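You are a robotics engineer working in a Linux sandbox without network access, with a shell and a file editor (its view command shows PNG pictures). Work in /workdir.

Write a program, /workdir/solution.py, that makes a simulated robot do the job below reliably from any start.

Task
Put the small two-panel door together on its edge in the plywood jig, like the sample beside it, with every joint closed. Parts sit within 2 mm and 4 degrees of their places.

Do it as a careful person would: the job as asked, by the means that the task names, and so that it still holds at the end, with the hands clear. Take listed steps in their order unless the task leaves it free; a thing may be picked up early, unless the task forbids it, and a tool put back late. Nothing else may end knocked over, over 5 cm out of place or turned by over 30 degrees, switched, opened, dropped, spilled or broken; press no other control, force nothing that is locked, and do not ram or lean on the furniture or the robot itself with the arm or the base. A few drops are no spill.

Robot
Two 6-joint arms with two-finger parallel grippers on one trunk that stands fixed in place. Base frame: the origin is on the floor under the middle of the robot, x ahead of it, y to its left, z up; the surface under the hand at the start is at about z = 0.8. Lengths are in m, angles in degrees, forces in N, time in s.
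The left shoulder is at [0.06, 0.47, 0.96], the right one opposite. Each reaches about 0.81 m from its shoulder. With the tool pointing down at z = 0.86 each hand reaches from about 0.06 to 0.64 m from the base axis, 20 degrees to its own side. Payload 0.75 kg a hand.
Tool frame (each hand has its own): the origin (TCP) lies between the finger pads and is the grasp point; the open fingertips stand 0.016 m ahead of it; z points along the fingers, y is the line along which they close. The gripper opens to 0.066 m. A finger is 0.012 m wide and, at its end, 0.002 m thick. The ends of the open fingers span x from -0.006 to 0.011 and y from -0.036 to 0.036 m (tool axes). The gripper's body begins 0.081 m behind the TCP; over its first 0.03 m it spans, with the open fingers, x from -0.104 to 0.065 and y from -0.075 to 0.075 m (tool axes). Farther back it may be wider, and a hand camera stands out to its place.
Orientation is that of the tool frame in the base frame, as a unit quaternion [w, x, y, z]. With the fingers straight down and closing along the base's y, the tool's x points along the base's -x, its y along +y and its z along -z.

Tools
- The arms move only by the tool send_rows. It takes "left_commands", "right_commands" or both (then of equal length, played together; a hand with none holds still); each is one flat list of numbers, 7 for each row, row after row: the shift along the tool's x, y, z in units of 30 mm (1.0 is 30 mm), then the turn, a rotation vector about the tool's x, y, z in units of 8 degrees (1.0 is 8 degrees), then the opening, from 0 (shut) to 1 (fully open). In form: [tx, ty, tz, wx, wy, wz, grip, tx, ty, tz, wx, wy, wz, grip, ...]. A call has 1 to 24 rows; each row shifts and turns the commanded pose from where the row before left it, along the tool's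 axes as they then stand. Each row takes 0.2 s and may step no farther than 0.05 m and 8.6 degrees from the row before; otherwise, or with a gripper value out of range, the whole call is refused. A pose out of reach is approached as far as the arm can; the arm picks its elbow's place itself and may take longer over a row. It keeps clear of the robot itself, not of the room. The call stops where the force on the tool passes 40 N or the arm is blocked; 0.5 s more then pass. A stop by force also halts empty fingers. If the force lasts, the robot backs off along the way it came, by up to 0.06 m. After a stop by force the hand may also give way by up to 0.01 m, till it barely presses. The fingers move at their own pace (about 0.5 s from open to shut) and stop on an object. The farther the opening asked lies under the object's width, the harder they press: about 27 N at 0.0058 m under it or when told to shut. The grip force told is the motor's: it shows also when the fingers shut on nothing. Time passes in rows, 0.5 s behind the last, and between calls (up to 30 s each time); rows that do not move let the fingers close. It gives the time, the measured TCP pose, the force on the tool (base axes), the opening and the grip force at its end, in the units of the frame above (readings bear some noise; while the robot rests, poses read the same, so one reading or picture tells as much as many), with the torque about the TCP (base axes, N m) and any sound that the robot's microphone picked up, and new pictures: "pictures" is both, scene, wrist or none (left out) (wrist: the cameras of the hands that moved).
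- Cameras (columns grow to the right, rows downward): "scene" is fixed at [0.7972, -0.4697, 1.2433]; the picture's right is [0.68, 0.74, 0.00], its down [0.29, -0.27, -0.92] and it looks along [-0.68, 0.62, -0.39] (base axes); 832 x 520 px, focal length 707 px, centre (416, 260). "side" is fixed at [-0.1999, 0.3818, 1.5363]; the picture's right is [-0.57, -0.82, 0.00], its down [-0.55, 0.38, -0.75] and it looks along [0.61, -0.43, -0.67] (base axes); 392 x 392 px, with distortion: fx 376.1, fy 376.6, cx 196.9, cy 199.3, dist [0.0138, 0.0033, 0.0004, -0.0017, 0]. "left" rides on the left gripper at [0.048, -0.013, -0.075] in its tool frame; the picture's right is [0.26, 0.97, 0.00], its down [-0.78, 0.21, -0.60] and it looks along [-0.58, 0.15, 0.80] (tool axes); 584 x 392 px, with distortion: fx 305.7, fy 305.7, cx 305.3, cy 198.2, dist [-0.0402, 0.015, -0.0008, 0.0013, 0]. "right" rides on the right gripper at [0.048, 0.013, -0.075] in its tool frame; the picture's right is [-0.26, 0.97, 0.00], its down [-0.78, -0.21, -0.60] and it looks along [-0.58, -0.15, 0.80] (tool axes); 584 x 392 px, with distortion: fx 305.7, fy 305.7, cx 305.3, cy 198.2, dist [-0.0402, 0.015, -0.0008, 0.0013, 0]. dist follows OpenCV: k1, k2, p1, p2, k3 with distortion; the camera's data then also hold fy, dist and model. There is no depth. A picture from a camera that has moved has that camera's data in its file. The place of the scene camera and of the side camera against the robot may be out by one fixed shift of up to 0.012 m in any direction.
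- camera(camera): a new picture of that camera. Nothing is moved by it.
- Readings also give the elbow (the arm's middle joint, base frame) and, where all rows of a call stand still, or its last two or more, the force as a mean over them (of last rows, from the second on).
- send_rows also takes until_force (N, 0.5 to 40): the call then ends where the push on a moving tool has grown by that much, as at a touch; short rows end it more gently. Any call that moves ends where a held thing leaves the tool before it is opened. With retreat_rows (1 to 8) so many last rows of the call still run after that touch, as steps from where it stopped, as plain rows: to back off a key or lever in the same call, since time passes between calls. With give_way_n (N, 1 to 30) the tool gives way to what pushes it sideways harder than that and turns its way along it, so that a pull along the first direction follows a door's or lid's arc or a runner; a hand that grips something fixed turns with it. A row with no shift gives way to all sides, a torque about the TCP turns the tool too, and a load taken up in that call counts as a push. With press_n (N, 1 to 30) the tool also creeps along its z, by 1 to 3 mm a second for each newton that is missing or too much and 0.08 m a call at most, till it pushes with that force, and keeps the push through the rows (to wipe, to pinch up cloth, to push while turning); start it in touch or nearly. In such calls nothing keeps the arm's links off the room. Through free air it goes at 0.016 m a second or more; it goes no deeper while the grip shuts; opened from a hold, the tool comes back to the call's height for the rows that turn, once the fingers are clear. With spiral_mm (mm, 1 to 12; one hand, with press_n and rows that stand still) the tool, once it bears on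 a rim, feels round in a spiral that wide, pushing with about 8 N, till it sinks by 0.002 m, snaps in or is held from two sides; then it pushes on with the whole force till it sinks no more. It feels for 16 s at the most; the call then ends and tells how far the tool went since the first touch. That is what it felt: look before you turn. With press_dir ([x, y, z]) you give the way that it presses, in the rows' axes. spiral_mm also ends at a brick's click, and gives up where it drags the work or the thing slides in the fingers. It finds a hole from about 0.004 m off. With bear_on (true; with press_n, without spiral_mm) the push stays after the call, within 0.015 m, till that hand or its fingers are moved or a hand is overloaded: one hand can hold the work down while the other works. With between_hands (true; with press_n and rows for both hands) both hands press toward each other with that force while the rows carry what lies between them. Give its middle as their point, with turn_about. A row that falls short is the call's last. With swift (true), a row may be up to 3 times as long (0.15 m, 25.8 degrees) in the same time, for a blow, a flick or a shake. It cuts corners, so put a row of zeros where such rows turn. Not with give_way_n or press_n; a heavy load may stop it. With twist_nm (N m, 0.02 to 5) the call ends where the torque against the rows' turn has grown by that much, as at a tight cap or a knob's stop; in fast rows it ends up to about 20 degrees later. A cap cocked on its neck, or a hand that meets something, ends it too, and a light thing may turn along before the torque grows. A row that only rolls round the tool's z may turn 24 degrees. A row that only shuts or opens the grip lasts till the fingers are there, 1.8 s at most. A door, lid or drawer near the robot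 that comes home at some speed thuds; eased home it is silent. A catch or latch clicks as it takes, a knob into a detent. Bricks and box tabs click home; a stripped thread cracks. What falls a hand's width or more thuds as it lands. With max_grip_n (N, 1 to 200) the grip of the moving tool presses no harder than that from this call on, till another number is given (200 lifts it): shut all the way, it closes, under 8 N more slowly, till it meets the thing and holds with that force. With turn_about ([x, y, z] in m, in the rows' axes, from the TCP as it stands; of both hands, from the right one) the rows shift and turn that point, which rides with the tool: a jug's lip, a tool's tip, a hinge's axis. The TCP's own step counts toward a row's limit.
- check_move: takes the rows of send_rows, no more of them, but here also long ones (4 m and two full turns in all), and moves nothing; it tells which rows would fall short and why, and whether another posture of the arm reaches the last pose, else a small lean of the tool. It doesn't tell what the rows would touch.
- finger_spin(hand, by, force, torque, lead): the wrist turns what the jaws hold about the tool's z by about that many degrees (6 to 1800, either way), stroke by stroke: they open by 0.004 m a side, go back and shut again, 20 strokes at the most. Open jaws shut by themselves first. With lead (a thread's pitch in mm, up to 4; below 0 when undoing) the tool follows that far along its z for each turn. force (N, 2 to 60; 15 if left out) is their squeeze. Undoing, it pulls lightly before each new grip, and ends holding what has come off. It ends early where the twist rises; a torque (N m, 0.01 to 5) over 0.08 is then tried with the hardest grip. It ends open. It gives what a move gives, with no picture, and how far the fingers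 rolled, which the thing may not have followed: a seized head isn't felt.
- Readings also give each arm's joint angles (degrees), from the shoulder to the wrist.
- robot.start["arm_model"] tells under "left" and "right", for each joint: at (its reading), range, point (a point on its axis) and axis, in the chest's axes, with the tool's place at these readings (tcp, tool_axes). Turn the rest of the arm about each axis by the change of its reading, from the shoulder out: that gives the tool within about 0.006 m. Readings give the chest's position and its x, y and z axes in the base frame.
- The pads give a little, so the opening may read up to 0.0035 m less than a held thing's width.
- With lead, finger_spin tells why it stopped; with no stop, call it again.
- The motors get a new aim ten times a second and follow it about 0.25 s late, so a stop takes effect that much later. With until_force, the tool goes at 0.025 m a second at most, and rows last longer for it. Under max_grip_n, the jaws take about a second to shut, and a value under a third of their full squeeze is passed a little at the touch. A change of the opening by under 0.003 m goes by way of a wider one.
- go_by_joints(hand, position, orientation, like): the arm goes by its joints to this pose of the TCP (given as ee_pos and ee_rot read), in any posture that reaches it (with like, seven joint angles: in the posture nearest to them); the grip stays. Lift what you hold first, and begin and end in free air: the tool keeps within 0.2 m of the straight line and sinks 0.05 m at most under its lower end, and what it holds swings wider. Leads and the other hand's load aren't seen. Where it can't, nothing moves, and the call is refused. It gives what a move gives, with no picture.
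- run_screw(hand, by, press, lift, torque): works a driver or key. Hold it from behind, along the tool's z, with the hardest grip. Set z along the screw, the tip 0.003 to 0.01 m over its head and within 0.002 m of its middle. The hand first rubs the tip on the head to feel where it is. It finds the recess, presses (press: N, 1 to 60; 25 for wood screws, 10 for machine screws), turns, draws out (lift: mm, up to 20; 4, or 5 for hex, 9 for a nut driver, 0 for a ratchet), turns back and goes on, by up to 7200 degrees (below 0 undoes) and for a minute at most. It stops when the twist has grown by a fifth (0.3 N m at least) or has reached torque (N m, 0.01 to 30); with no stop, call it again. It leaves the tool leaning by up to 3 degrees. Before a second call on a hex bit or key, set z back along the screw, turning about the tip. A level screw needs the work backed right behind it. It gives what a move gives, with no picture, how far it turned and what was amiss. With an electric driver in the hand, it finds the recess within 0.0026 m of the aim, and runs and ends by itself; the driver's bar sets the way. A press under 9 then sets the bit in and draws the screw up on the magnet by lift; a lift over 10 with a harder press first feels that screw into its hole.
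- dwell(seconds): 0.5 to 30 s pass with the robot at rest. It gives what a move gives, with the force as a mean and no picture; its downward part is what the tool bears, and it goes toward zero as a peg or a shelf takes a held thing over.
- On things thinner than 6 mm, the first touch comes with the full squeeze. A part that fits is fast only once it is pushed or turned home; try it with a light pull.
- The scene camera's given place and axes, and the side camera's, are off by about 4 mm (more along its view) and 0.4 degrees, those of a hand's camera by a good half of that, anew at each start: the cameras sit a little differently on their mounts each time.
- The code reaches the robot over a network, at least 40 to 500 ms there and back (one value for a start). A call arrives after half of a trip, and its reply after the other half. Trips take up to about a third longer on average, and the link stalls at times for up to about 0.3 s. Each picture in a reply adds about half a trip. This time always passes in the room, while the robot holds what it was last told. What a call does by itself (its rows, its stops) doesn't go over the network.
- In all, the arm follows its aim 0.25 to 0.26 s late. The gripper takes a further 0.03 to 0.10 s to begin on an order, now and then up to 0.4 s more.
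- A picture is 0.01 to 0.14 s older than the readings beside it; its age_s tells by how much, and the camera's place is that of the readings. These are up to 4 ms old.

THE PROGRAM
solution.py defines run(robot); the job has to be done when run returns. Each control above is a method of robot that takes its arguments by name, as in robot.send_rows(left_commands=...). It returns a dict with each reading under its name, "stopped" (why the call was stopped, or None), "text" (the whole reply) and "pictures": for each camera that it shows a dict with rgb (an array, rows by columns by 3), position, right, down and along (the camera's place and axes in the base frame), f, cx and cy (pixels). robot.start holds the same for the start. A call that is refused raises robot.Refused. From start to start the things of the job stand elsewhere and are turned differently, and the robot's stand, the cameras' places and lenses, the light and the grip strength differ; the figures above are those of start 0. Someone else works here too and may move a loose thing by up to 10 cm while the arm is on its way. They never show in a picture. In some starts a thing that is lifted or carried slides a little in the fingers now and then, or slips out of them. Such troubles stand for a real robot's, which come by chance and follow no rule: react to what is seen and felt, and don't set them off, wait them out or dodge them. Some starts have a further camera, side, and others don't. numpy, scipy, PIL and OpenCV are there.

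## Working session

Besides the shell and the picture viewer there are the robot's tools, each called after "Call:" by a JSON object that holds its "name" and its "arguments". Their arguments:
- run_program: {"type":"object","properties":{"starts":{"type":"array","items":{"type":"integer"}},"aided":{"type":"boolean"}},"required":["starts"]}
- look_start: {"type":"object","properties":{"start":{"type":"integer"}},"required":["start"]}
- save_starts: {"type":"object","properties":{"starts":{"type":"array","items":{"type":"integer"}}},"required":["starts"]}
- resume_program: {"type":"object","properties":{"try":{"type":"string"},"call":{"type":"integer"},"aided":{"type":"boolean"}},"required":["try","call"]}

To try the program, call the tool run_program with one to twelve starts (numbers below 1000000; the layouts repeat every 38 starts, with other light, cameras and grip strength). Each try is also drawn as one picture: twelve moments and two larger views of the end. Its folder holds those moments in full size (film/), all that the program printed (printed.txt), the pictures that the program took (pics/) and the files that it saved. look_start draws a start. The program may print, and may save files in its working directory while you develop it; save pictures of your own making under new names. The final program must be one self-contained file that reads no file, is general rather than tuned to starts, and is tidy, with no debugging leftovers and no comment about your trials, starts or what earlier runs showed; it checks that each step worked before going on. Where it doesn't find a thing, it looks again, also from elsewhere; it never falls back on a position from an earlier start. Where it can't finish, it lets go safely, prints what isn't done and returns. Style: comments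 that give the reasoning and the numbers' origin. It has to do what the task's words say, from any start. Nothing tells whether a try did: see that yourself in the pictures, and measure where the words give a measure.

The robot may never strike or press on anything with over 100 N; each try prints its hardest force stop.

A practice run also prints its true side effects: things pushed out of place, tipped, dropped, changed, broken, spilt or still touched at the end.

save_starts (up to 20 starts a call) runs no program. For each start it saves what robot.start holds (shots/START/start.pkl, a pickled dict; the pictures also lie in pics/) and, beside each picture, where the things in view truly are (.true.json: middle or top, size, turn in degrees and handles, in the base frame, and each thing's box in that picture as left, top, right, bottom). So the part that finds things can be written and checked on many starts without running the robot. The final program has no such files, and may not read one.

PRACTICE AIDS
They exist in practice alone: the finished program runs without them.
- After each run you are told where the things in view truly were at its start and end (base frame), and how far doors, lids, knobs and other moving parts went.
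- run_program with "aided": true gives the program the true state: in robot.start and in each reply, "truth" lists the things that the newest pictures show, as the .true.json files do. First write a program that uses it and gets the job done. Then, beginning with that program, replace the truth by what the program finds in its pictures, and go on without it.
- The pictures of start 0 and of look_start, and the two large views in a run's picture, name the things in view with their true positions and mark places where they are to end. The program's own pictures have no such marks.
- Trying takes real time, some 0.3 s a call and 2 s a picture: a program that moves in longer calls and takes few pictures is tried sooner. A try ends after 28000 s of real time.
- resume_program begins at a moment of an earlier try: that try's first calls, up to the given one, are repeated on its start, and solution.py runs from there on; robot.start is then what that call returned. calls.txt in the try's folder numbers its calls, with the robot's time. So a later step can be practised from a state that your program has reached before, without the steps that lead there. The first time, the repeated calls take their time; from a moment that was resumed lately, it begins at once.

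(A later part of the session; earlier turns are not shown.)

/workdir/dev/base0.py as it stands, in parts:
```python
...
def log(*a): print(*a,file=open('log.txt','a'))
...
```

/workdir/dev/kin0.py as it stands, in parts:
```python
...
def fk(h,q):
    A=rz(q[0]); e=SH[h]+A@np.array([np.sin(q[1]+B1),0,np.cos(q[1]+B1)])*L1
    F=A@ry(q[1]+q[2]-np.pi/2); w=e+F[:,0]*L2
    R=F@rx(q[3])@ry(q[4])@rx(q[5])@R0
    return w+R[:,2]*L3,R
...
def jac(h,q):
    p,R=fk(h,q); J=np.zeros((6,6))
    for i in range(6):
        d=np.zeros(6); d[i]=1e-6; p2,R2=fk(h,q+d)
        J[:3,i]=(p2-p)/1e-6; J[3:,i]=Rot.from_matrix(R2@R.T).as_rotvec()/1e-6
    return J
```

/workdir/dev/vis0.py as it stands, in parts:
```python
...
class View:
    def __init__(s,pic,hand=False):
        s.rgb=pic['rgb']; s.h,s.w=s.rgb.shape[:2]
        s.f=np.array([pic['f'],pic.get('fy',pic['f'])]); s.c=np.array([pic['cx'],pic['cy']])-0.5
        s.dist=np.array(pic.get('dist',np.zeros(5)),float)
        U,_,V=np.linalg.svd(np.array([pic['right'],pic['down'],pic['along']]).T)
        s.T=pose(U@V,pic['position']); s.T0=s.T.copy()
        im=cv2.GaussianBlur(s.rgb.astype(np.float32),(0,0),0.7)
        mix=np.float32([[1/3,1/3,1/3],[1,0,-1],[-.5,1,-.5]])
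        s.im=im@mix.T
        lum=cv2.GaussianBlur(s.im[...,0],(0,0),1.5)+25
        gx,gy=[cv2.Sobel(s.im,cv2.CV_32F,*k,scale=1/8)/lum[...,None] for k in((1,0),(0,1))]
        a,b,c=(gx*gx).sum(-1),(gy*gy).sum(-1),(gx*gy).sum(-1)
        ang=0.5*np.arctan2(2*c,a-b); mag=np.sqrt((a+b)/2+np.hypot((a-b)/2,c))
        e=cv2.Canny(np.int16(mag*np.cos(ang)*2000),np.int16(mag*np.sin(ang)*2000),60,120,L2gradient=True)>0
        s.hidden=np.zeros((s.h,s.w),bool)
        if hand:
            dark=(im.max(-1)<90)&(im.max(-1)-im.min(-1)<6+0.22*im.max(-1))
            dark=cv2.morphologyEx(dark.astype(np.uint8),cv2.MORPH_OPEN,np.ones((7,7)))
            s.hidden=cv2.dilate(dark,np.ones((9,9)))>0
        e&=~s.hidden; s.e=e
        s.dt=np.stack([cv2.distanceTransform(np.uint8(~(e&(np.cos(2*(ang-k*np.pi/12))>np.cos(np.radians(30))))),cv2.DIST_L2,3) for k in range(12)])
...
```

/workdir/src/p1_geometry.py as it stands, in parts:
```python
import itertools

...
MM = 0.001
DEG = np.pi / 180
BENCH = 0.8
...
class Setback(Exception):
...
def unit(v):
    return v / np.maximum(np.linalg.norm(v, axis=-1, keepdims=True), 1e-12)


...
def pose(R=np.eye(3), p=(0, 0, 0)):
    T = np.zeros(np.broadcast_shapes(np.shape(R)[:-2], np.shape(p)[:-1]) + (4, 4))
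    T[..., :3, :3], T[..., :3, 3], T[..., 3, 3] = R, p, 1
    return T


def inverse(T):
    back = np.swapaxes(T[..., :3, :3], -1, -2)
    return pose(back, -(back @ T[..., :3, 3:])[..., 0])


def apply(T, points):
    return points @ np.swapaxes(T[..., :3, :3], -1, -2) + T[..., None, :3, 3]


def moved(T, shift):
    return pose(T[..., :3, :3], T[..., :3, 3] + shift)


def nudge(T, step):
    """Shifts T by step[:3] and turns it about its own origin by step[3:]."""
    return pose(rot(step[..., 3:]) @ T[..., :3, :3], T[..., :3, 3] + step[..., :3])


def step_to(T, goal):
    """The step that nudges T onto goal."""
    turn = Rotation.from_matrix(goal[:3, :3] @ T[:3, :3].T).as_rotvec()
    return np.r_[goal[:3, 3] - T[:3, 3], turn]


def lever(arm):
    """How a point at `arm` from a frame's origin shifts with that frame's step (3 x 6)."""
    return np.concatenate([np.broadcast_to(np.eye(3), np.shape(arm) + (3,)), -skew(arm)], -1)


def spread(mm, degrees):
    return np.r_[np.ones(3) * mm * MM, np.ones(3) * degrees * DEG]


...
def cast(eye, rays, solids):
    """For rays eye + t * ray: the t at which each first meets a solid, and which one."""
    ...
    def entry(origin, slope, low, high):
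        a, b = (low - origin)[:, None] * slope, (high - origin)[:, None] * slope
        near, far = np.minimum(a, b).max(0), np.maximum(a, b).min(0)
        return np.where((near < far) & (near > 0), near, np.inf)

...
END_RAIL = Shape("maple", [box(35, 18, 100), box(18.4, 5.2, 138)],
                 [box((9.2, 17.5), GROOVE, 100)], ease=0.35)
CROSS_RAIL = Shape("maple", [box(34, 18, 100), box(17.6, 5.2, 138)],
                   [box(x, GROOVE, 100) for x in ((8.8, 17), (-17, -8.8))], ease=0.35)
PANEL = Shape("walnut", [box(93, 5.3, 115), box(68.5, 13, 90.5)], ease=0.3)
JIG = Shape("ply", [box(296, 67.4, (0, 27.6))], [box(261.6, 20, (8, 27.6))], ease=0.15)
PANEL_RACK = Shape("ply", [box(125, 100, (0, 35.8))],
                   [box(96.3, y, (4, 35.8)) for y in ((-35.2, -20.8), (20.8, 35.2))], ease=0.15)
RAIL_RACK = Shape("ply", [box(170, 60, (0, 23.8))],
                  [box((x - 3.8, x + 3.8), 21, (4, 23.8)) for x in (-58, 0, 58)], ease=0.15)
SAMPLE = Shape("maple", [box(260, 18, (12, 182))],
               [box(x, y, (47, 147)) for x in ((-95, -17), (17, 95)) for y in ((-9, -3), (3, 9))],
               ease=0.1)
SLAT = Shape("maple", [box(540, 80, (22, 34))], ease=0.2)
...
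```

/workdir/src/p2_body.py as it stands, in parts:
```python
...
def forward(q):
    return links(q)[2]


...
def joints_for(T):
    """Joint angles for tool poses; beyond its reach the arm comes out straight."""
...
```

```bash
cd /workdir/src && cat > p3_belief.py <<'EOF'


# --------------------------------------------------------------------------------------
# What is known: one Kalman filter over the poses of arms, cameras and things
# --------------------------------------------------------------------------------------

class Belief:
    """Frames, and the joint covariance P of their errors (six entries each)."""

    def __init__(self):
        self.frames, self.P = [], np.zeros((0, 0))

    def correct(self, x):
        for frame, step in zip(self.frames, x.reshape(-1, 6)):
            frame.correct(step)

    def save(self):
        return self.P.copy(), [dict(vars(frame)) for frame in self.frames]

    def restore(self, saved):
        self.P = saved[0].copy()
        for frame, state in zip(self.frames, saved[1]):
            vars(frame).update(state)


class Frame:
    """An uncertain pose, given in its parent's axes."""

    def __init__(self, belief, local, sigma, parent=None):
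        self.belief, self.span = belief, slice(len(belief.P), len(belief.P) + 6)
        belief.frames.append(self)
        belief.P = np.pad(belief.P, (0, 6))
        self.put(local, sigma, parent)

    @property
    def T(self):
        return self.local if self.parent is None else self.parent.T @ self.local

    def put(self, local, sigma, parent=None):
        self.local, self.parent = local, parent
        self.fade(0, sigma)

    def fade(self, keep, sigma):
        """Keeps that share of the frame's error, and adds a new one."""
        P = self.belief.P
        P[self.span] *= keep
        P[:, self.span] *= keep
        P[self.span, self.span] += np.diag(sigma ** 2)

    def correct(self, step):
        self.local = nudge(self.local, step)

    def own_jacobian(self):
        return np.eye(6)

    def jacobian(self, at):
        """How the belief's entries shift the point `at`, riding with this frame, and turn it."""
        J = np.zeros((6, len(self.belief.P))) if self.parent is None else self.parent.jacobian(at)
        axes = np.eye(3) if self.parent is None else self.parent.T[:3, :3]
        carry = np.r_[lever(at - self.T[:3, 3]), np.eye(6)[3:]]
        J[:, self.span] = carry @ np.kron(np.eye(2), axes) @ self.own_jacobian()
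        return J

    def attach(self, parent):
        """From now on the frame rides with `parent`, or with None it stays where it is."""
        T, P = self.T, self.belief.P
        J, origin = self.jacobian(T[:3, 3]), np.eye(4)
        if parent is not None:
            J, origin = J - parent.jacobian(T[:3, 3]), parent.T
        change = np.eye(len(P))
        change[self.span] = np.kron(np.eye(2), origin[:3, :3].T) @ J
        self.belief.P = change @ P @ change.T
        self.local, self.parent = inverse(origin) @ T, parent


class Joints(Frame):
    """The tool's pose at the joint readings q; its six errors are the joints' zero offsets."""

    offsets = q = np.zeros(6)

    def correct(self, step):
        self.offsets = self.offsets + step
        self.local = forward(self.q + self.offsets)

    def own_jacobian(self):
        return jacobian(self.q + self.offsets)


class Thing(Frame):
    def __init__(self, belief, name, shape, T, sigma):
        super().__init__(belief, T, sigma)
        self.name, self.shape = name, shape

    @property
    def solid(self):
        return self.shape.boxes, self.T


# --------------------------------------------------------------------------------------
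# Pictures, and the fit of known shapes to their edges
# --------------------------------------------------------------------------------------

BINS = 12


def camera_pose(picture):
    u, _, v = np.linalg.svd(np.array([picture[k] for k in ("right", "down", "along")], float).T)
    return pose(u @ v, picture["position"])


class View:
    """One picture with its edges, its wood colours and where the robot hides the view."""

    def __init__(self, picture, camera, robot_solids):
        self.camera, self.fixed = camera, None
        self.focal = np.array([picture["f"], picture.get("fy", picture["f"])])
        self.centre = np.array([picture["cx"], picture["cy"]]) - 0.5
        self.dist = np.array(picture.get("dist", np.zeros(5)), float)
        rgb = cv2.GaussianBlur(np.float32(picture["rgb"]), (0, 0), 0.7)
        self.size = np.array(rgb.shape[1::-1])
        self.image = rgb @ np.float32([[1 / 3, 1, -0.5], [1 / 3, 0, 1], [1 / 3, -1, -0.5]])

        # Warmth is log(red / blue) over that of the pale bench: about 0.45 on plywood and
        # 0.6 to 1.3 on maple, whatever the brightness. The casts differ by up to 0.15.
        self.light = rgb.max(-1)
        warmth = np.log((rgb[..., 0] + 2) / (rgb[..., 2] + 2))
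        pale = warmth[(self.light > 100) & (warmth < 0.25)]
        self.warmth = warmth - (np.median(pale) if len(pale) > 2000 else 0.07)

        # The robot is black; so is its table, hence only black within its outline counts.
        black = np.uint8((self.light < 100) & (self.light - rgb.min(-1) < 8 + 0.25 * self.light))
        black = cv2.dilate(cv2.morphologyEx(black, cv2.MORPH_OPEN, np.ones((3, 3))), np.ones((9, 9)))
        grid = np.stack(np.meshgrid(*[np.arange(4, n + 4, 8) for n in self.size]), -1)
        outline = cast(self.T[:3, 3], self.rays(grid), robot_solids)[1] >= 0
        outline = cv2.dilate(np.uint8(outline.reshape(grid.shape[:2])), np.ones((5, 5)))
        self.hidden = black * np.kron(outline, np.ones((8, 8)))[:len(rgb), :self.size[0]] > 0

    @property
    def T(self):
        return self.camera.T if self.fixed is None else self.fixed

    @functools.cached_property
    def to_edge(self):
        """For each of BINS directions, every pixel's distance to an edge that runs that way."""
        level = cv2.GaussianBlur(self.image[..., 0], (0, 0), 1.5)[..., None] + 25
        gx, gy = (cv2.Sobel(self.image, cv2.CV_32F, *k, scale=250) / level for k in ((1, 0), (0, 1)))
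        a, b, c = (gx * gx).sum(-1), (gy * gy).sum(-1), (gx * gy).sum(-1)
        angle, size = np.arctan2(2 * c, a - b) / 2, np.sqrt((a + b) / 2 + np.hypot((a - b) / 2, c))
        edges = cv2.Canny(np.int16(size * np.cos(angle)), np.int16(size * np.sin(angle)), 50, 100,
                          L2gradient=True) * ~self.hidden > 0
        return np.stack([cv2.distanceTransform(
            np.uint8(~edges | (np.cos(2 * (angle - k * np.pi / BINS)) < np.cos(30 * DEG))),
            cv2.DIST_L2, 3) for k in range(BINS)])

    def project(self, X):
        T = self.T
        Y = (X - T[:3, 3]) @ T[:3, :3]
        x = np.clip(Y[..., :2] / np.maximum(Y[..., 2:], MM), -1.6, 1.6)
        (k1, k2, p1, p2), r = self.dist[:4], (x * x).sum(-1, keepdims=True)
        x = x * (1 + k1 * r + k2 * r * r + 2 * (x @ [p2, p1])[..., None]) + r * [p2, p1]
        return x * self.focal + self.centre

    def slope(self, X):
        """How the pixels of the points X change with them (2 x 3 each)."""
        steps = self.project(X[..., None, :] + np.eye(4, 3) * 1e-6)
        return np.swapaxes(steps[..., :3, :] - steps[..., 3:, :], -1, -2) / 1e-6

    def rays(self, pixels):
        x = cv2.undistortPoints(((pixels - self.centre) / self.focal).reshape(-1, 1, 2),
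                                np.eye(3), self.dist)[:, 0]
        return np.c_[x, np.ones(len(x))] @ self.T[:3, :3].T

    def pixel(self, u):
        """Whether the places u can be seen, and their index into the picture."""
        k = np.clip(u + 0.5, 0, self.size - 1).astype(int)
        index = k[..., 1], k[..., 0]
        return ((k > 3) & (k < self.size - 4)).all(-1) & ~self.hidden[index], index

    def outline(self, shape, T, solids, pitch):
        """Points about `pitch` pixels apart on the shape's edges that no solid hides.

        Gives their numbers, places, pixels and the edges' normals in the picture.
        """
        camera, R = self.T, T[:3, :3]
        eye, X = camera[:3, 3], apply(T, shape.points)
        facing = unit((eye - X) @ R)
        k = np.flatnonzero((np.maximum((shape.face_a * facing).sum(1), (shape.face_b * facing).sum(1)) > 0.02)
                           & ((X - eye) @ camera[:3, 2] > 0.03))
        u = self.project(X[k])
        along = self.project(X[k] + shape.along[k] @ R.T * MM) - u
        scale = np.linalg.norm(along, axis=1) + 1e-9
        keep = (shape.rank[k] % np.maximum(1, np.round(pitch / (1.5 * scale))) == 0) \
            & (shape.to_corner[k] / MM * scale > 2) & ((u > -30) & (u < self.size + 30)).all(1)
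        k, u, along = k[keep], u[keep], along[keep]
        proud = X[k] + (shape.face_a + shape.face_b)[k] @ R.T * (shape.ease + 0.2 * MM)
        keep = cast(eye, proud - eye, solids)[0] > 1
        return k[keep], X[k[keep]], u[keep], unit(along[keep])[:, ::-1] * [1, -1]

    def edges_near(self, u, normal, window):
        """Along each normal, the offset of the likeliest edge and its contrast."""
        s = np.arange(-window - 2, window + 2.1, 0.5)
        line = u[:, None] + s[:, None] * normal[:, None]
        profile = sum(cv2.remap(self.image, np.float32(line + (normal[:, ::-1] * [a, -a])[:, None]),
                                None, cv2.INTER_LINEAR, borderMode=cv2.BORDER_REPLICATE)
                      for a in (-1.2, 0, 1.2)) / 3
        change = np.linalg.norm(profile[:, 3:] - profile[:, :-3], axis=-1) / 1.5
        a, b, c, s = change[:, :-2], change[:, 1:-1], change[:, 2:], s[1:-4] + 0.75
        contrast = b / ((profile[:, 4:-1, 0] + profile[:, 1:-4, 0]) / 2 + 25)
        contrast *= (b >= a) & (b > c) & (contrast > 0.025)
        best = np.arange(len(u)), (np.minimum(contrast, 0.12) * np.exp(-0.85 * (s / window) ** 2)).argmax(1)
        return s[best[1]] + 0.25 * ((a - c) / np.minimum(a - 2 * b + c, -1e-6))[best], contrast[best]


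def direction_bin(normal):
    return np.round(np.arctan2(normal[..., 1], normal[..., 0]) / np.pi * BINS).astype(int) % BINS


def against(view, thing):
    """How the belief's entries move the thing against the view's camera (6 x entries)."""
    at = thing.T[:3, 3]
    return thing.jacobian(at) - (view.camera.jacobian(at) if view.fixed is None else 0)


def search(frame, pairs, solids, rng):
    """Tries poses all over the frame's uncertainty; gives the correction that fits best.

    A cross-entropy search on the distance to like-running edges. It is left out where
    the outlines are known to a pixel or so, which `fit` takes in by itself.
    """
    P = frame.belief.P
    G = frame.jacobian(frame.T[:3, 3])
    modes = np.linalg.solve(np.linalg.cholesky(G @ P @ G.T + 1e-12 * np.eye(6)), G @ P).T
    groups = []
    for view, thing in pairs:
        _, X, u, normal = view.outline(thing.shape, thing.T, solids, 8)
        J = view.slope(X) @ lever(X - thing.T[:3, 3]) @ (against(view, thing) @ modes)
        groups.append((view, u, direction_bin(normal), J))
    shifts = np.concatenate([np.linalg.norm(group[3], axis=(1, 2)) for group in groups])
    if len(shifts) < 15 or np.percentile(shifts, 80) < 1.5:
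        return np.zeros(len(P))
    every = len(shifts) // 300 + 1
    tries = rng.normal(size=(1500, 6))
    for blur in np.geomspace(np.clip(np.median(shifts) / 2, 2, 6), 1.2, 9):
        score = -0.5 * (tries ** 2).sum(1)
        for view, u, bins, J in groups:
            seen, index = view.pixel(u[::every] + np.tensordot(tries, J[::every], (1, 2)))
            near = np.exp(-0.5 * (view.to_edge[(bins[::every], *index)] / blur) ** 2)
            score += np.where(seen, near, 0.35).sum(1)
        best = tries[np.argsort(-score)[:40]]
        scatter = rng.multivariate_normal(np.zeros(6), 0.4 * np.cov(best.T) + 1e-5 * np.eye(6), 480)
        tries = np.r_[best, np.tile(best, (12, 1)) + scatter]
    return modes @ best[0]


def measure(view, thing, solids, window):
    """Edge offsets in pixels, their weights, and how they change with the thing's step."""
    k, X, u, normal = view.outline(thing.shape, thing.T, solids, 5)
    edge, apart = thing.shape.edge[k], u[:, None] - u
    # Two edges that nearly coincide in the picture blur into one, and tell nothing.
    twin = (np.abs((apart * normal[:, None]).sum(-1)) < 3) & ((apart ** 2).sum(-1) < 30) \
        & (np.abs(normal @ normal.T) > 0.9) & (edge[:, None] != edge)
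    keep = view.pixel(u)[0] & ~twin.any(1)
    if not keep.any():
        return np.zeros(0), np.zeros(0), np.zeros((0, 6))
    X, normal, edge = X[keep], normal[keep], edge[keep]
    offset, contrast = view.edges_near(u[keep], normal, window)
    # A point is good to 0.3 px, but those of one edge share another 0.2 px; edges that lie
    # on the bench are smeared by their shadow.
    weight = np.minimum(contrast / 0.08, 1) / (0.09 + 0.04 * np.bincount(edge)[edge])
    weight[X[:, 2] < BENCH + 2 * MM] *= 0.1
    return offset, weight, (normal[:, None] @ view.slope(X) @ lever(X - thing.T[:3, 3]))[:, 0]


def fit(belief, pairs, solids, start):
    """Updates the belief from the edges of (view, thing) pairs, beginning at `start`.

    An iterated filter step with robust weights. `solids` gives the present occluders.
    Returns the share of edge points that were found, and how many there were to find.
    """
    x, P = start, belief.P
    belief.correct(x)
    for window in (4, 3, 2):
        occluders = solids()
        seen = [(view, thing, *measure(view, thing, occluders, window)) for view, thing in pairs]
        seen = [entry for entry in seen if len(entry[2]) > 3]
        if not seen:
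            belief.correct(-x)
            return 0.0, 0
        G = np.concatenate([against(view, thing) for view, thing, *_ in seen])
        # The shapes are not exact, and an earlier picture's camera is known less well.
        floor = [spread(0.08, 0.04) if view.fixed is None else spread(0.5, 0.2) for view, *_ in seen]
        S = G @ P @ G.T + np.diag(np.concatenate(floor) ** 2)
        y = now = (G @ x).reshape(-1, 6)
        for cut in np.linspace(window, window / 2, 5):
            A, b = np.zeros_like(S), np.zeros(len(S))
            for n, (_, _, offset, weight, g) in enumerate(seen):
                miss = offset - g @ (y[n] - now[n])
                gw = g.T * weight * np.maximum(1 - (miss / cut) ** 2, 0) ** 2
                block = slice(6 * n, 6 * n + 6)
                A[block, block], b[block] = gw @ g, gw @ (offset + g @ now[n])
            gain = np.linalg.inv(np.eye(len(S)) + A @ S)
            y = (S @ gain @ b).reshape(-1, 6)
        x, before = P @ G.T @ gain @ b, x
        belief.correct(x - before)
    P = P - P @ G.T @ gain @ A @ G @ P
    belief.P = (P + P.T) / 2
    found = np.concatenate([(weight > 0) & (np.abs(offset - g @ (y[n] - now[n])) < 0.9)
                            for n, (_, _, offset, weight, g) in enumerate(seen)])
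    return found.mean(), len(found)
EOF
sed -i 's/^import itertools$/import functools\nimport itertools/' p1_geometry.py
cat > /workdir/build.py <<'EOF'
"""build.py [parts...] -> concatenates src parts into dev/lib.py"""
import glob
src=''.join(open(f).read() for f in sorted(glob.glob('/workdir/src/p*.py')))
open('/workdir/dev/lib.py','w').write(src)
EOF
python3 /workdir/build.py; cd /workdir/dev; python3 -c "
import time; t=time.time()
from lib import *
print(time.time()-t)
for n in 'STILE END_RAIL CROSS_RAIL PANEL JIG PANEL_RACK RAIL_RACK SAMPLE SLAT'.split():
    s=eval(n); print(n,len(s.boxes),len(s.points),s.edge.max(),len(s.skin))
import kin0
q=np.array([.3,.2,1.2,.5,1.1,-.7]); print(forward(q)); print(kin0.fk('right',q)); print(joints_for(forward(q))); print(np.abs(jacobian(q)-kin0.jac('right',q)).max())
"
```

```text
0.681403398513794
STILE 7 1176 20 234
END_RAIL 4 698 40 182
CROSS_RAIL 4 832 52 182
PANEL 2 1000 28 352
JIG 5 1410 16 488
PANEL_RACK 6 980 20 320
RAIL_RACK 7 786 24 232
SAMPLE 6 2132 28 810
SLAT 1 1684 12 840
[[-0.42420594 -0.79816656  0.42776099  0.48067565]
 [-0.54890481  0.6023354   0.57956499  0.238139  ]
 [-0.72024498  0.01105485 -0.69363172  0.19445058]
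 [ 0.          0.          0.          1.        ]]
(array([ 0.54067565, -0.231861  ,  1.15465058]), array([[-0.42420594, -0.79816656,  0.42776099],
       [-0.54890481,  0.6023354 ,  0.57956499],
       [-0.72024498,  0.01105485, -0.69363172]]))
[ 0.3  0.2  1.2  0.5  1.1 -0.7]
2.528112837962837e-07
```

```bash
cd /workdir/dev; python3 - <<'EOF'
from lib import *
import pickle
np.set_printoptions(linewidth=200,suppress=True,precision=4)
rows=[]
for s in range(38):
    st=pickle.load(open(f'../shots/{s}/start.pkl','rb'))
    for h in('left','right'):
        m=st['arm_model'][h]; P=np.array(m['point'])
        T=pose(Rotation.from_quat(np.roll(st[h+'_ee_rot'],-1)).as_matrix(),st[h+'_ee_pos'])
        M=inverse(T)@camera_pose(st['pictures'][h])
        p=st['pictures'][h]
        rows.append(np.r_[st['chest position'],P[1],np.linalg.norm(P[3]-P[1]),np.linalg.norm(P[5]-P[3]),np.linalg.norm(m['tcp']-P[5]),M[:3,3],M[:3,2],p['f'],T[:3,3],'side' in st['pictures']])
rows=np.array(rows)
for r in(rows[::2],rows[1::2]): print(r.min(0)); print(r.max(0))
EOF
```

```text
[ -0.0002  -0.0002   0.9597   0.06     0.47     0.       0.3058   0.2999   0.1997   0.0463  -0.014   -0.0752  -0.5784   0.1506   0.8011 305.7      0.2644   0.0187   1.0154   1.    ]
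[  0.0002   0.0002   0.9602   0.06     0.47     0.       0.3059   0.3001   0.1998   0.0486  -0.0112  -0.0745  -0.5744   0.155    0.804  305.7      0.4      0.4176   1.111    1.    ]
[ -0.0002  -0.0002   0.9597   0.06    -0.47     0.       0.3058   0.2999   0.1997   0.0466   0.0116  -0.0757  -0.5785  -0.1554   0.801  305.7      0.262   -0.4711   1.0157   1.    ]
[  0.0002   0.0002   0.9602   0.06    -0.47     0.       0.3059   0.3001   0.1998   0.0488   0.0137  -0.0751  -0.5751  -0.1498   0.8038 305.7      0.427    0.0138   1.1313   1.    ]
```

```bash
cd /workdir/dev; python3 - <<'EOF'
from lib import *
import pickle
np.set_printoptions(linewidth=200,suppress=True,precision=2)
for s in (1,12,24):
  st,rec=pickle.load(open(f'../runs/005_start{s}/rec.pkl','rb'))
  for hh in('left','right'):
    rows=[]
    for h,q,o in [(hh,0,st)]+rec:
        if h!=hh: continue
        T=pose(Rotation.from_quat(np.roll(o[h+'_ee_rot'],-1)).as_matrix(),o[h+'_ee_pos'])
        M=inverse(T)@camera_pose(o['pictures'][h])
        if not rows: M0=M
        qj=np.radians(np.delete(o[h+'_joint angles'],2))*([-1,1,1,-1,1,-1] if h=='left' else 1)
        F=moved(forward(qj),[.06,.47 if h=='left' else -.47,.96])
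        rows.append(np.r_[M[:3,3]*1e3,step_to(M0,M)[3:]/DEG,step_to(F,T)*[1e3,1e3,1e3,57.3,57.3,57.3]])
    rows=np.array(rows); print(s,hh,'first',rows[0]); print('   mean',rows[1:].mean(0)); print('   std ',rows[1:].std(0))
EOF
```

```text
Traceback (most recent call last):
  File "<stdin>", line 11, in <module>
KeyError: 'left'
```

```bash
cd /workdir/dev; python3 - <<'EOF'
from lib import *
import pickle
np.set_printoptions(linewidth=200,suppress=True,precision=2)
for s in (1,12,24):
  st,rec=pickle.load(open(f'../runs/005_start{s}/rec.pkl','rb'))
  for hh in('left','right'):
    rows=[]
    for h,q,o in [(hh,0,st)]+rec:
        if h!=hh or h not in o['pictures']: continue
        T=pose(Rotation.from_quat(np.roll(o[h+'_ee_rot'],-1)).as_matrix(),o[h+'_ee_pos'])
        M=inverse(T)@camera_pose(o['pictures'][h])
        if not rows: M0=M
        qj=np.radians(np.delete(o[h+'_joint angles'],2))*([-1,1,1,-1,1,-1] if h=='left' else 1)
        F=moved(forward(qj),[.06,.47 if h=='left' else -.47,.96])
        rows.append(np.r_[M[:3,3]*1e3,step_to(M0,M)[3:]/DEG,step_to(F,T)*[1e3,1e3,1e3,57.3,57.3,57.3]])
    rows=np.array(rows); print(s,hh,'first',rows[0]); print('   mean',rows[1:].mean(0)); print('   std ',rows[1:].std(0))
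EOF
```

```text
1 left first [ 46.57 -12.63 -74.82   0.     0.     0.     0.12  -0.17   0.01  -0.01  -0.    -0.04]
   mean [ 47.61 -12.55 -74.37  -0.04   0.     0.07  -0.09  -0.01   0.25  -0.02   0.01   0.05]
   std  [0.78 0.68 0.26 0.05 0.06 0.04 0.28 0.24 0.29 0.07 0.06 0.06]
1 right first [ 47.13  11.89 -75.53   0.     0.     0.     0.18   0.05   0.17   0.04  -0.06  -0.07]
   mean [ 47.63  12.62 -75.52  -0.05  -0.01   0.04   0.03  -0.05   0.22   0.    -0.01  -0.03]
   std  [0.74 0.69 0.29 0.07 0.07 0.05 0.26 0.24 0.26 0.06 0.08 0.07]
12 left first [ 48.65 -12.79 -75.23   0.     0.     0.     0.22   0.03   0.07   0.05  -0.04   0.07]
   mean [ 47.62 -12.62 -75.15   0.02  -0.04   0.08  -0.08  -0.02   0.1   -0.01   0.03   0.06]
   std  [0.63 0.58 0.24 0.08 0.07 0.04 0.26 0.21 0.29 0.07 0.06 0.06]
12 right first [ 48.28  13.38 -75.58   0.     0.     0.    -0.2   -0.12  -0.06   0.02   0.01   0.04]
   mean [ 47.78  12.67 -75.3    0.04  -0.07  -0.06   0.07  -0.06   0.32  -0.01  -0.02  -0.03]
   std  [0.49 0.55 0.24 0.07 0.09 0.05 0.27 0.18 0.25 0.06 0.07 0.06]
24 left first [ 47.94 -13.49 -74.7    0.     0.     0.    -0.13  -0.43   0.14  -0.06   0.01  -0.03]
   mean [ 47.52 -12.46 -74.92   0.11   0.04  -0.    -0.07   0.02   0.22  -0.01   0.02   0.04]
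   std  [0.56 0.6  0.31 0.05 0.06 0.05 0.21 0.22 0.29 0.07 0.07 0.06]
24 right first [ 48.18  12.34 -75.54   0.     0.     0.    -0.5   -0.01   0.35   0.12  -0.12   0.01]
   mean [ 47.69  12.59 -75.48  -0.04  -0.05   0.01   0.01  -0.02   0.26   0.     0.    -0.05]
   std  [0.44 0.61 0.22 0.05 0.06 0.04 0.25 0.28 0.29 0.07 0.07 0.06]
```

```bash
cd /workdir/dev; cat > t1.py <<'EOF'
from lib import *
import pickle
np.set_printoptions(linewidth=200,suppress=True,precision=2)
for s in (1,12,24):
  V=pickle.load(open(f'ba{s}.pkl','rb'))[2]
  for h in('left','right'):
    D=[]
    sh=pose(p=[.06,.47 if h=='left' else -.47,.96])
    for cam,o,qc,T0,T,H,qual in V:
        if cam!=h or qual<0.6: continue
        E=pose(Rotation.from_quat(np.roll(o[h+'_ee_rot'],-1)).as_matrix(),o[h+'_ee_pos'])
        qj=np.radians(np.delete(o[h+'_joint angles'],2))*([-1,1,1,-1,1,-1] if h=='left' else 1)
        D.append((E,sh@forward(qj),T0,T,H))
    A=np.concatenate([np.c_[np.eye(3),d[0][:3,:3]] for d in D]); b=np.concatenate([d[2][:3,3]-d[0][:3,3] for d in D])
    x=np.linalg.lstsq(A,b,rcond=None)[0]; print(s,h,'world shift, mount',x*1e3,'res',(b-A@x).reshape(-1,3).std(0)*1e3)
    M=inverse(D[0][0])@D[0][2]; M[:3,3]=x[3:]
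    for name in('ee','joints','cam','avg'):
        def rd(d):
            C=d[2]@inverse(M)
            if name=='avg': return pose(C[:3,:3],d[0][:3,3])
            return {'ee':d[0],'joints':d[1],'cam':C}[name]
        bl=Belief(); base=Frame(bl,sh,spread(10,1)); jn=Joints(bl,np.eye(4),np.full(6,2*DEG),base); cam=Frame(bl,M,spread(3,.3),jn)
        N=np.diag(spread(.3,.1)**2); xx=np.zeros(18)
        for it in range(4):
            Js,rs,Ws=[],[],[]
            for d in D:
                jn.q=joints_for(inverse(sh)@rd(d)); jn.correct(0)
                Js.append(cam.jacobian(cam.T[:3,3])); rs.append(step_to(cam.T,d[3])); Ws.append(np.linalg.inv(np.linalg.inv(d[4])+N))
            Hh=sum(J.T@W@J for J,W in zip(Js,Ws))+np.linalg.inv(bl.P)
            dx=np.linalg.solve(Hh,sum(J.T@W@r for J,W,r in zip(Js,Ws,rs))-np.linalg.solve(bl.P,xx)); bl.correct(dx); xx+=dx
        rs=np.array(rs); rs[:,:3]+=np.cross(rs[:,3:],[d[3][:3,2]*0.25 for d in D])
        print('   ',name,1.48*np.median(np.abs(rs),0)*[1e3,1e3,1e3,57.3,57.3,57.3],'off',xx[6:12]/DEG,'base',xx[:3]*1e3,xx[3:6]/DEG,'mount',xx[12:15]*1e3,xx[15:]/DEG)
EOF
python3 t1.py
```

```text
1 left world shift, mount [  1.15   0.02  -0.19  47.62 -12.62 -74.9 ] res [0.15 0.14 0.15]
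    ee [0.25 0.21 0.27 0.03 0.09 0.08] off [ 0.21 -0.44 -0.79 -0.51 -2.92 -0.28] base [-14.7    0.01  -0.82] [-0.01  0.88  0.05] mount [ 4.63 -0.57 -2.96] [-0.08  0.06 -0.01]
    joints [0.32 0.2  0.25 0.07 0.08 0.05] off [ 0.2  -0.54 -0.7  -0.52 -2.89 -0.34] base [-14.26  -0.42  -1.34] [-0.02  0.88  0.05] mount [ 4.71 -0.57 -3.48] [-0.09  0.02 -0.01]
    cam [0.3  0.13 0.25 0.04 0.08 0.04] off [ 0.18 -0.5  -0.73 -0.48 -2.91 -0.31] base [-15.56  -0.1   -0.56] [0.01 0.91 0.04] mount [ 4.63 -0.59 -3.05] [-0.04  0.08 -0.01]
    avg [0.31 0.19 0.24 0.04 0.08 0.04] off [ 0.18 -0.44 -0.77 -0.49 -2.92 -0.31] base [-14.5    0.11  -0.6 ] [0.02 0.88 0.04] mount [ 4.6  -0.53 -2.97] [-0.04  0.08 -0.01]
1 right world shift, mount [  0.61  -0.8    0.42  47.71  12.68 -75.11] res [0.18 0.17 0.15]
    ee [0.19 0.33 0.31 0.11 0.1  0.06] off [ 0.03 -0.33 -0.06 -0.09  0.18 -0.71] base [ 0.08 -0.56 -0.49] [0.02 0.34 0.01] mount [-2.48  0.1  -1.56] [ 0.03 -0.08 -0.02]
    joints [0.37 0.32 0.31 0.09 0.1  0.06] off [ 0.05 -0.29 -0.06 -0.11  0.16 -0.65] base [ 0.12 -0.71 -0.44] [0.04 0.34 0.01] mount [-2.39  0.14 -1.84] [ 0.03 -0.13 -0.02]
    cam [0.2  0.24 0.27 0.08 0.1  0.04] off [ 0.   -0.32 -0.07 -0.05  0.17 -0.76] base [-0.64  0.39 -1.18] [0.04 0.32 0.  ] mount [-2.44  0.1  -1.61] [ 0.12 -0.15 -0.02]
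    avg [0.14 0.32 0.27 0.08 0.09 0.04] off [ 0.   -0.33 -0.05 -0.04  0.16 -0.75] base [-0.   -0.51 -0.71] [0.03 0.31 0.  ] mount [-2.36  0.21 -1.5 ] [ 0.12 -0.15 -0.02]
12 left world shift, mount [ -0.83  -0.21  -0.14  47.68 -12.59 -74.98] res [0.14 0.15 0.16]
    ee [0.2  0.3  0.28 0.09 0.06 0.06] off [-0.72  0.01 -0.03  3.17 -0.63  0.59] base [-2.92 -2.78  0.9 ] [ 0.33  0.01 -0.18] mount [ 2.05  0.43 -1.62] [-0.07  0.13  0.01]
    joints [0.32 0.27 0.35 0.06 0.08 0.05] off [-0.72  0.02 -0.01  3.19 -0.67  0.51] base [-2.99 -2.75  1.14] [ 0.34  0.05 -0.18] mount [ 2.01  0.39 -1.94] [-0.07  0.1   0.  ]
    cam [0.14 0.23 0.3  0.05 0.07 0.04] off [-0.74  0.04 -0.01  3.19 -0.68  0.57] base [-2.02 -2.54  1.01] [ 0.27 -0.01 -0.18] mount [ 2.06  0.42 -1.56] [-0.04  0.03  0.  ]
    avg [0.25 0.23 0.29 0.05 0.07 0.05] off [-0.73  0.04 -0.02  3.17 -0.68  0.58] base [-2.87 -2.6   0.82] [ 0.28 -0.03 -0.18] mount [ 2.2   0.46 -1.44] [-0.04  0.03  0.  ]
12 right world shift, mount [ -0.58   0.42   0.41  47.68  12.63 -74.93] res [0.19 0.16 0.16]
    ee [0.29 0.48 0.27 0.09 0.14 0.05] off [-0.55 -0.28 -0.48  2.11  0.51 -0.42] base [-1.01 -2.14 -2.33] [ 0.13  0.34 -0.14] mount [ 0.85 -1.19  3.17] [ 0.37 -0.27  0.  ]
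    joints [0.37 0.48 0.32 0.12 0.11 0.06] off [-0.54 -0.32 -0.53  2.12  0.56 -0.38] base [-0.91 -2.3  -2.56] [ 0.1   0.35 -0.14] mount [ 0.83 -1.24  2.97] [ 0.37 -0.29  0.  ]
    cam [0.38 0.35 0.28 0.13 0.11 0.04] off [-0.56 -0.28 -0.53  2.08  0.55 -0.43] base [-0.52 -2.55 -2.98] [ 0.1   0.31 -0.14] mount [ 0.87 -1.19  3.17] [ 0.33 -0.12  0.  ]
    avg [0.32 0.35 0.22 0.13 0.12 0.04] off [-0.55 -0.3  -0.49  2.08  0.54 -0.43] base [-1.05 -2.02 -2.55] [ 0.09  0.31 -0.14] mount [ 0.67 -1.27  3.  ] [ 0.32 -0.12  0.  ]
24 left world shift, mount [ -0.1   -0.84  -0.28  47.67 -12.65 -75.12] res [0.16 0.15 0.17]
    ee [0.32 0.23 0.21 0.07 0.1  0.09] off [ 0.75  0.22  0.23 -2.29  3.08 -0.95] base [11.64  0.82  0.16] [-0.32 -0.22  0.19] mount [-3.16  0.87  8.03] [-0.    0.01 -0.02]
    joints [0.27 0.32 0.29 0.09 0.08 0.05] off [ 0.77  0.18  0.25 -2.29  3.1  -0.96] base [11.64  0.61 -0.09] [-0.32 -0.21  0.19] mount [-3.22  0.89  7.63] [-0.   -0.03 -0.02]
    cam [0.27 0.17 0.22 0.07 0.08 0.05] off [ 0.76  0.19  0.22 -2.31  3.07 -0.92] base [11.63  1.61  0.34] [-0.31 -0.19  0.19] mount [-3.16  0.86  8.  ] [-0.01  0.01 -0.02]
    avg [0.22 0.24 0.13 0.06 0.09 0.05] off [ 0.74  0.2   0.22 -2.29  3.07 -0.94] base [11.62  0.89  0.1 ] [-0.33 -0.19  0.19] mount [-3.15  0.87  8.06] [-0.01  0.01 -0.02]
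24 right world shift, mount [ -0.67  -0.36   0.32  47.73  12.63 -75.1 ] res [0.17 0.13 0.17]
    ee [0.22 0.25 0.16 0.06 0.1  0.06] off [ 0.28 -0.29  0.01 -1.21  2.26 -2.06] base [ 7.36  0.9  -0.82] [-0.1   0.26  0.07] mount [ 1.29 -0.57 -1.91] [-0.17 -0.1  -0.04]
    joints [0.43 0.32 0.33 0.1  0.07 0.06] off [ 0.29 -0.26  0.02 -1.26  2.23 -1.99] base [ 7.29  0.94 -0.65] [-0.07  0.27  0.07] mount [ 1.24 -0.55 -2.1 ] [-0.17 -0.14 -0.04]
    cam [0.28 0.18 0.2  0.09 0.08 0.04] off [ 0.28 -0.28  0.05 -1.21  2.22 -2.05] base [ 8.01  1.28 -0.66] [-0.13  0.26  0.07] mount [ 1.26 -0.57 -1.84] [-0.23  0.01 -0.04]
    avg [0.26 0.2  0.19 0.09 0.09 0.04] off [ 0.28 -0.28  0.05 -1.22  2.24 -2.05] base [ 7.38  0.97 -0.54] [-0.12  0.25  0.07] mount [ 1.14 -0.63 -2.02] [-0.23  0.01 -0.04]
```

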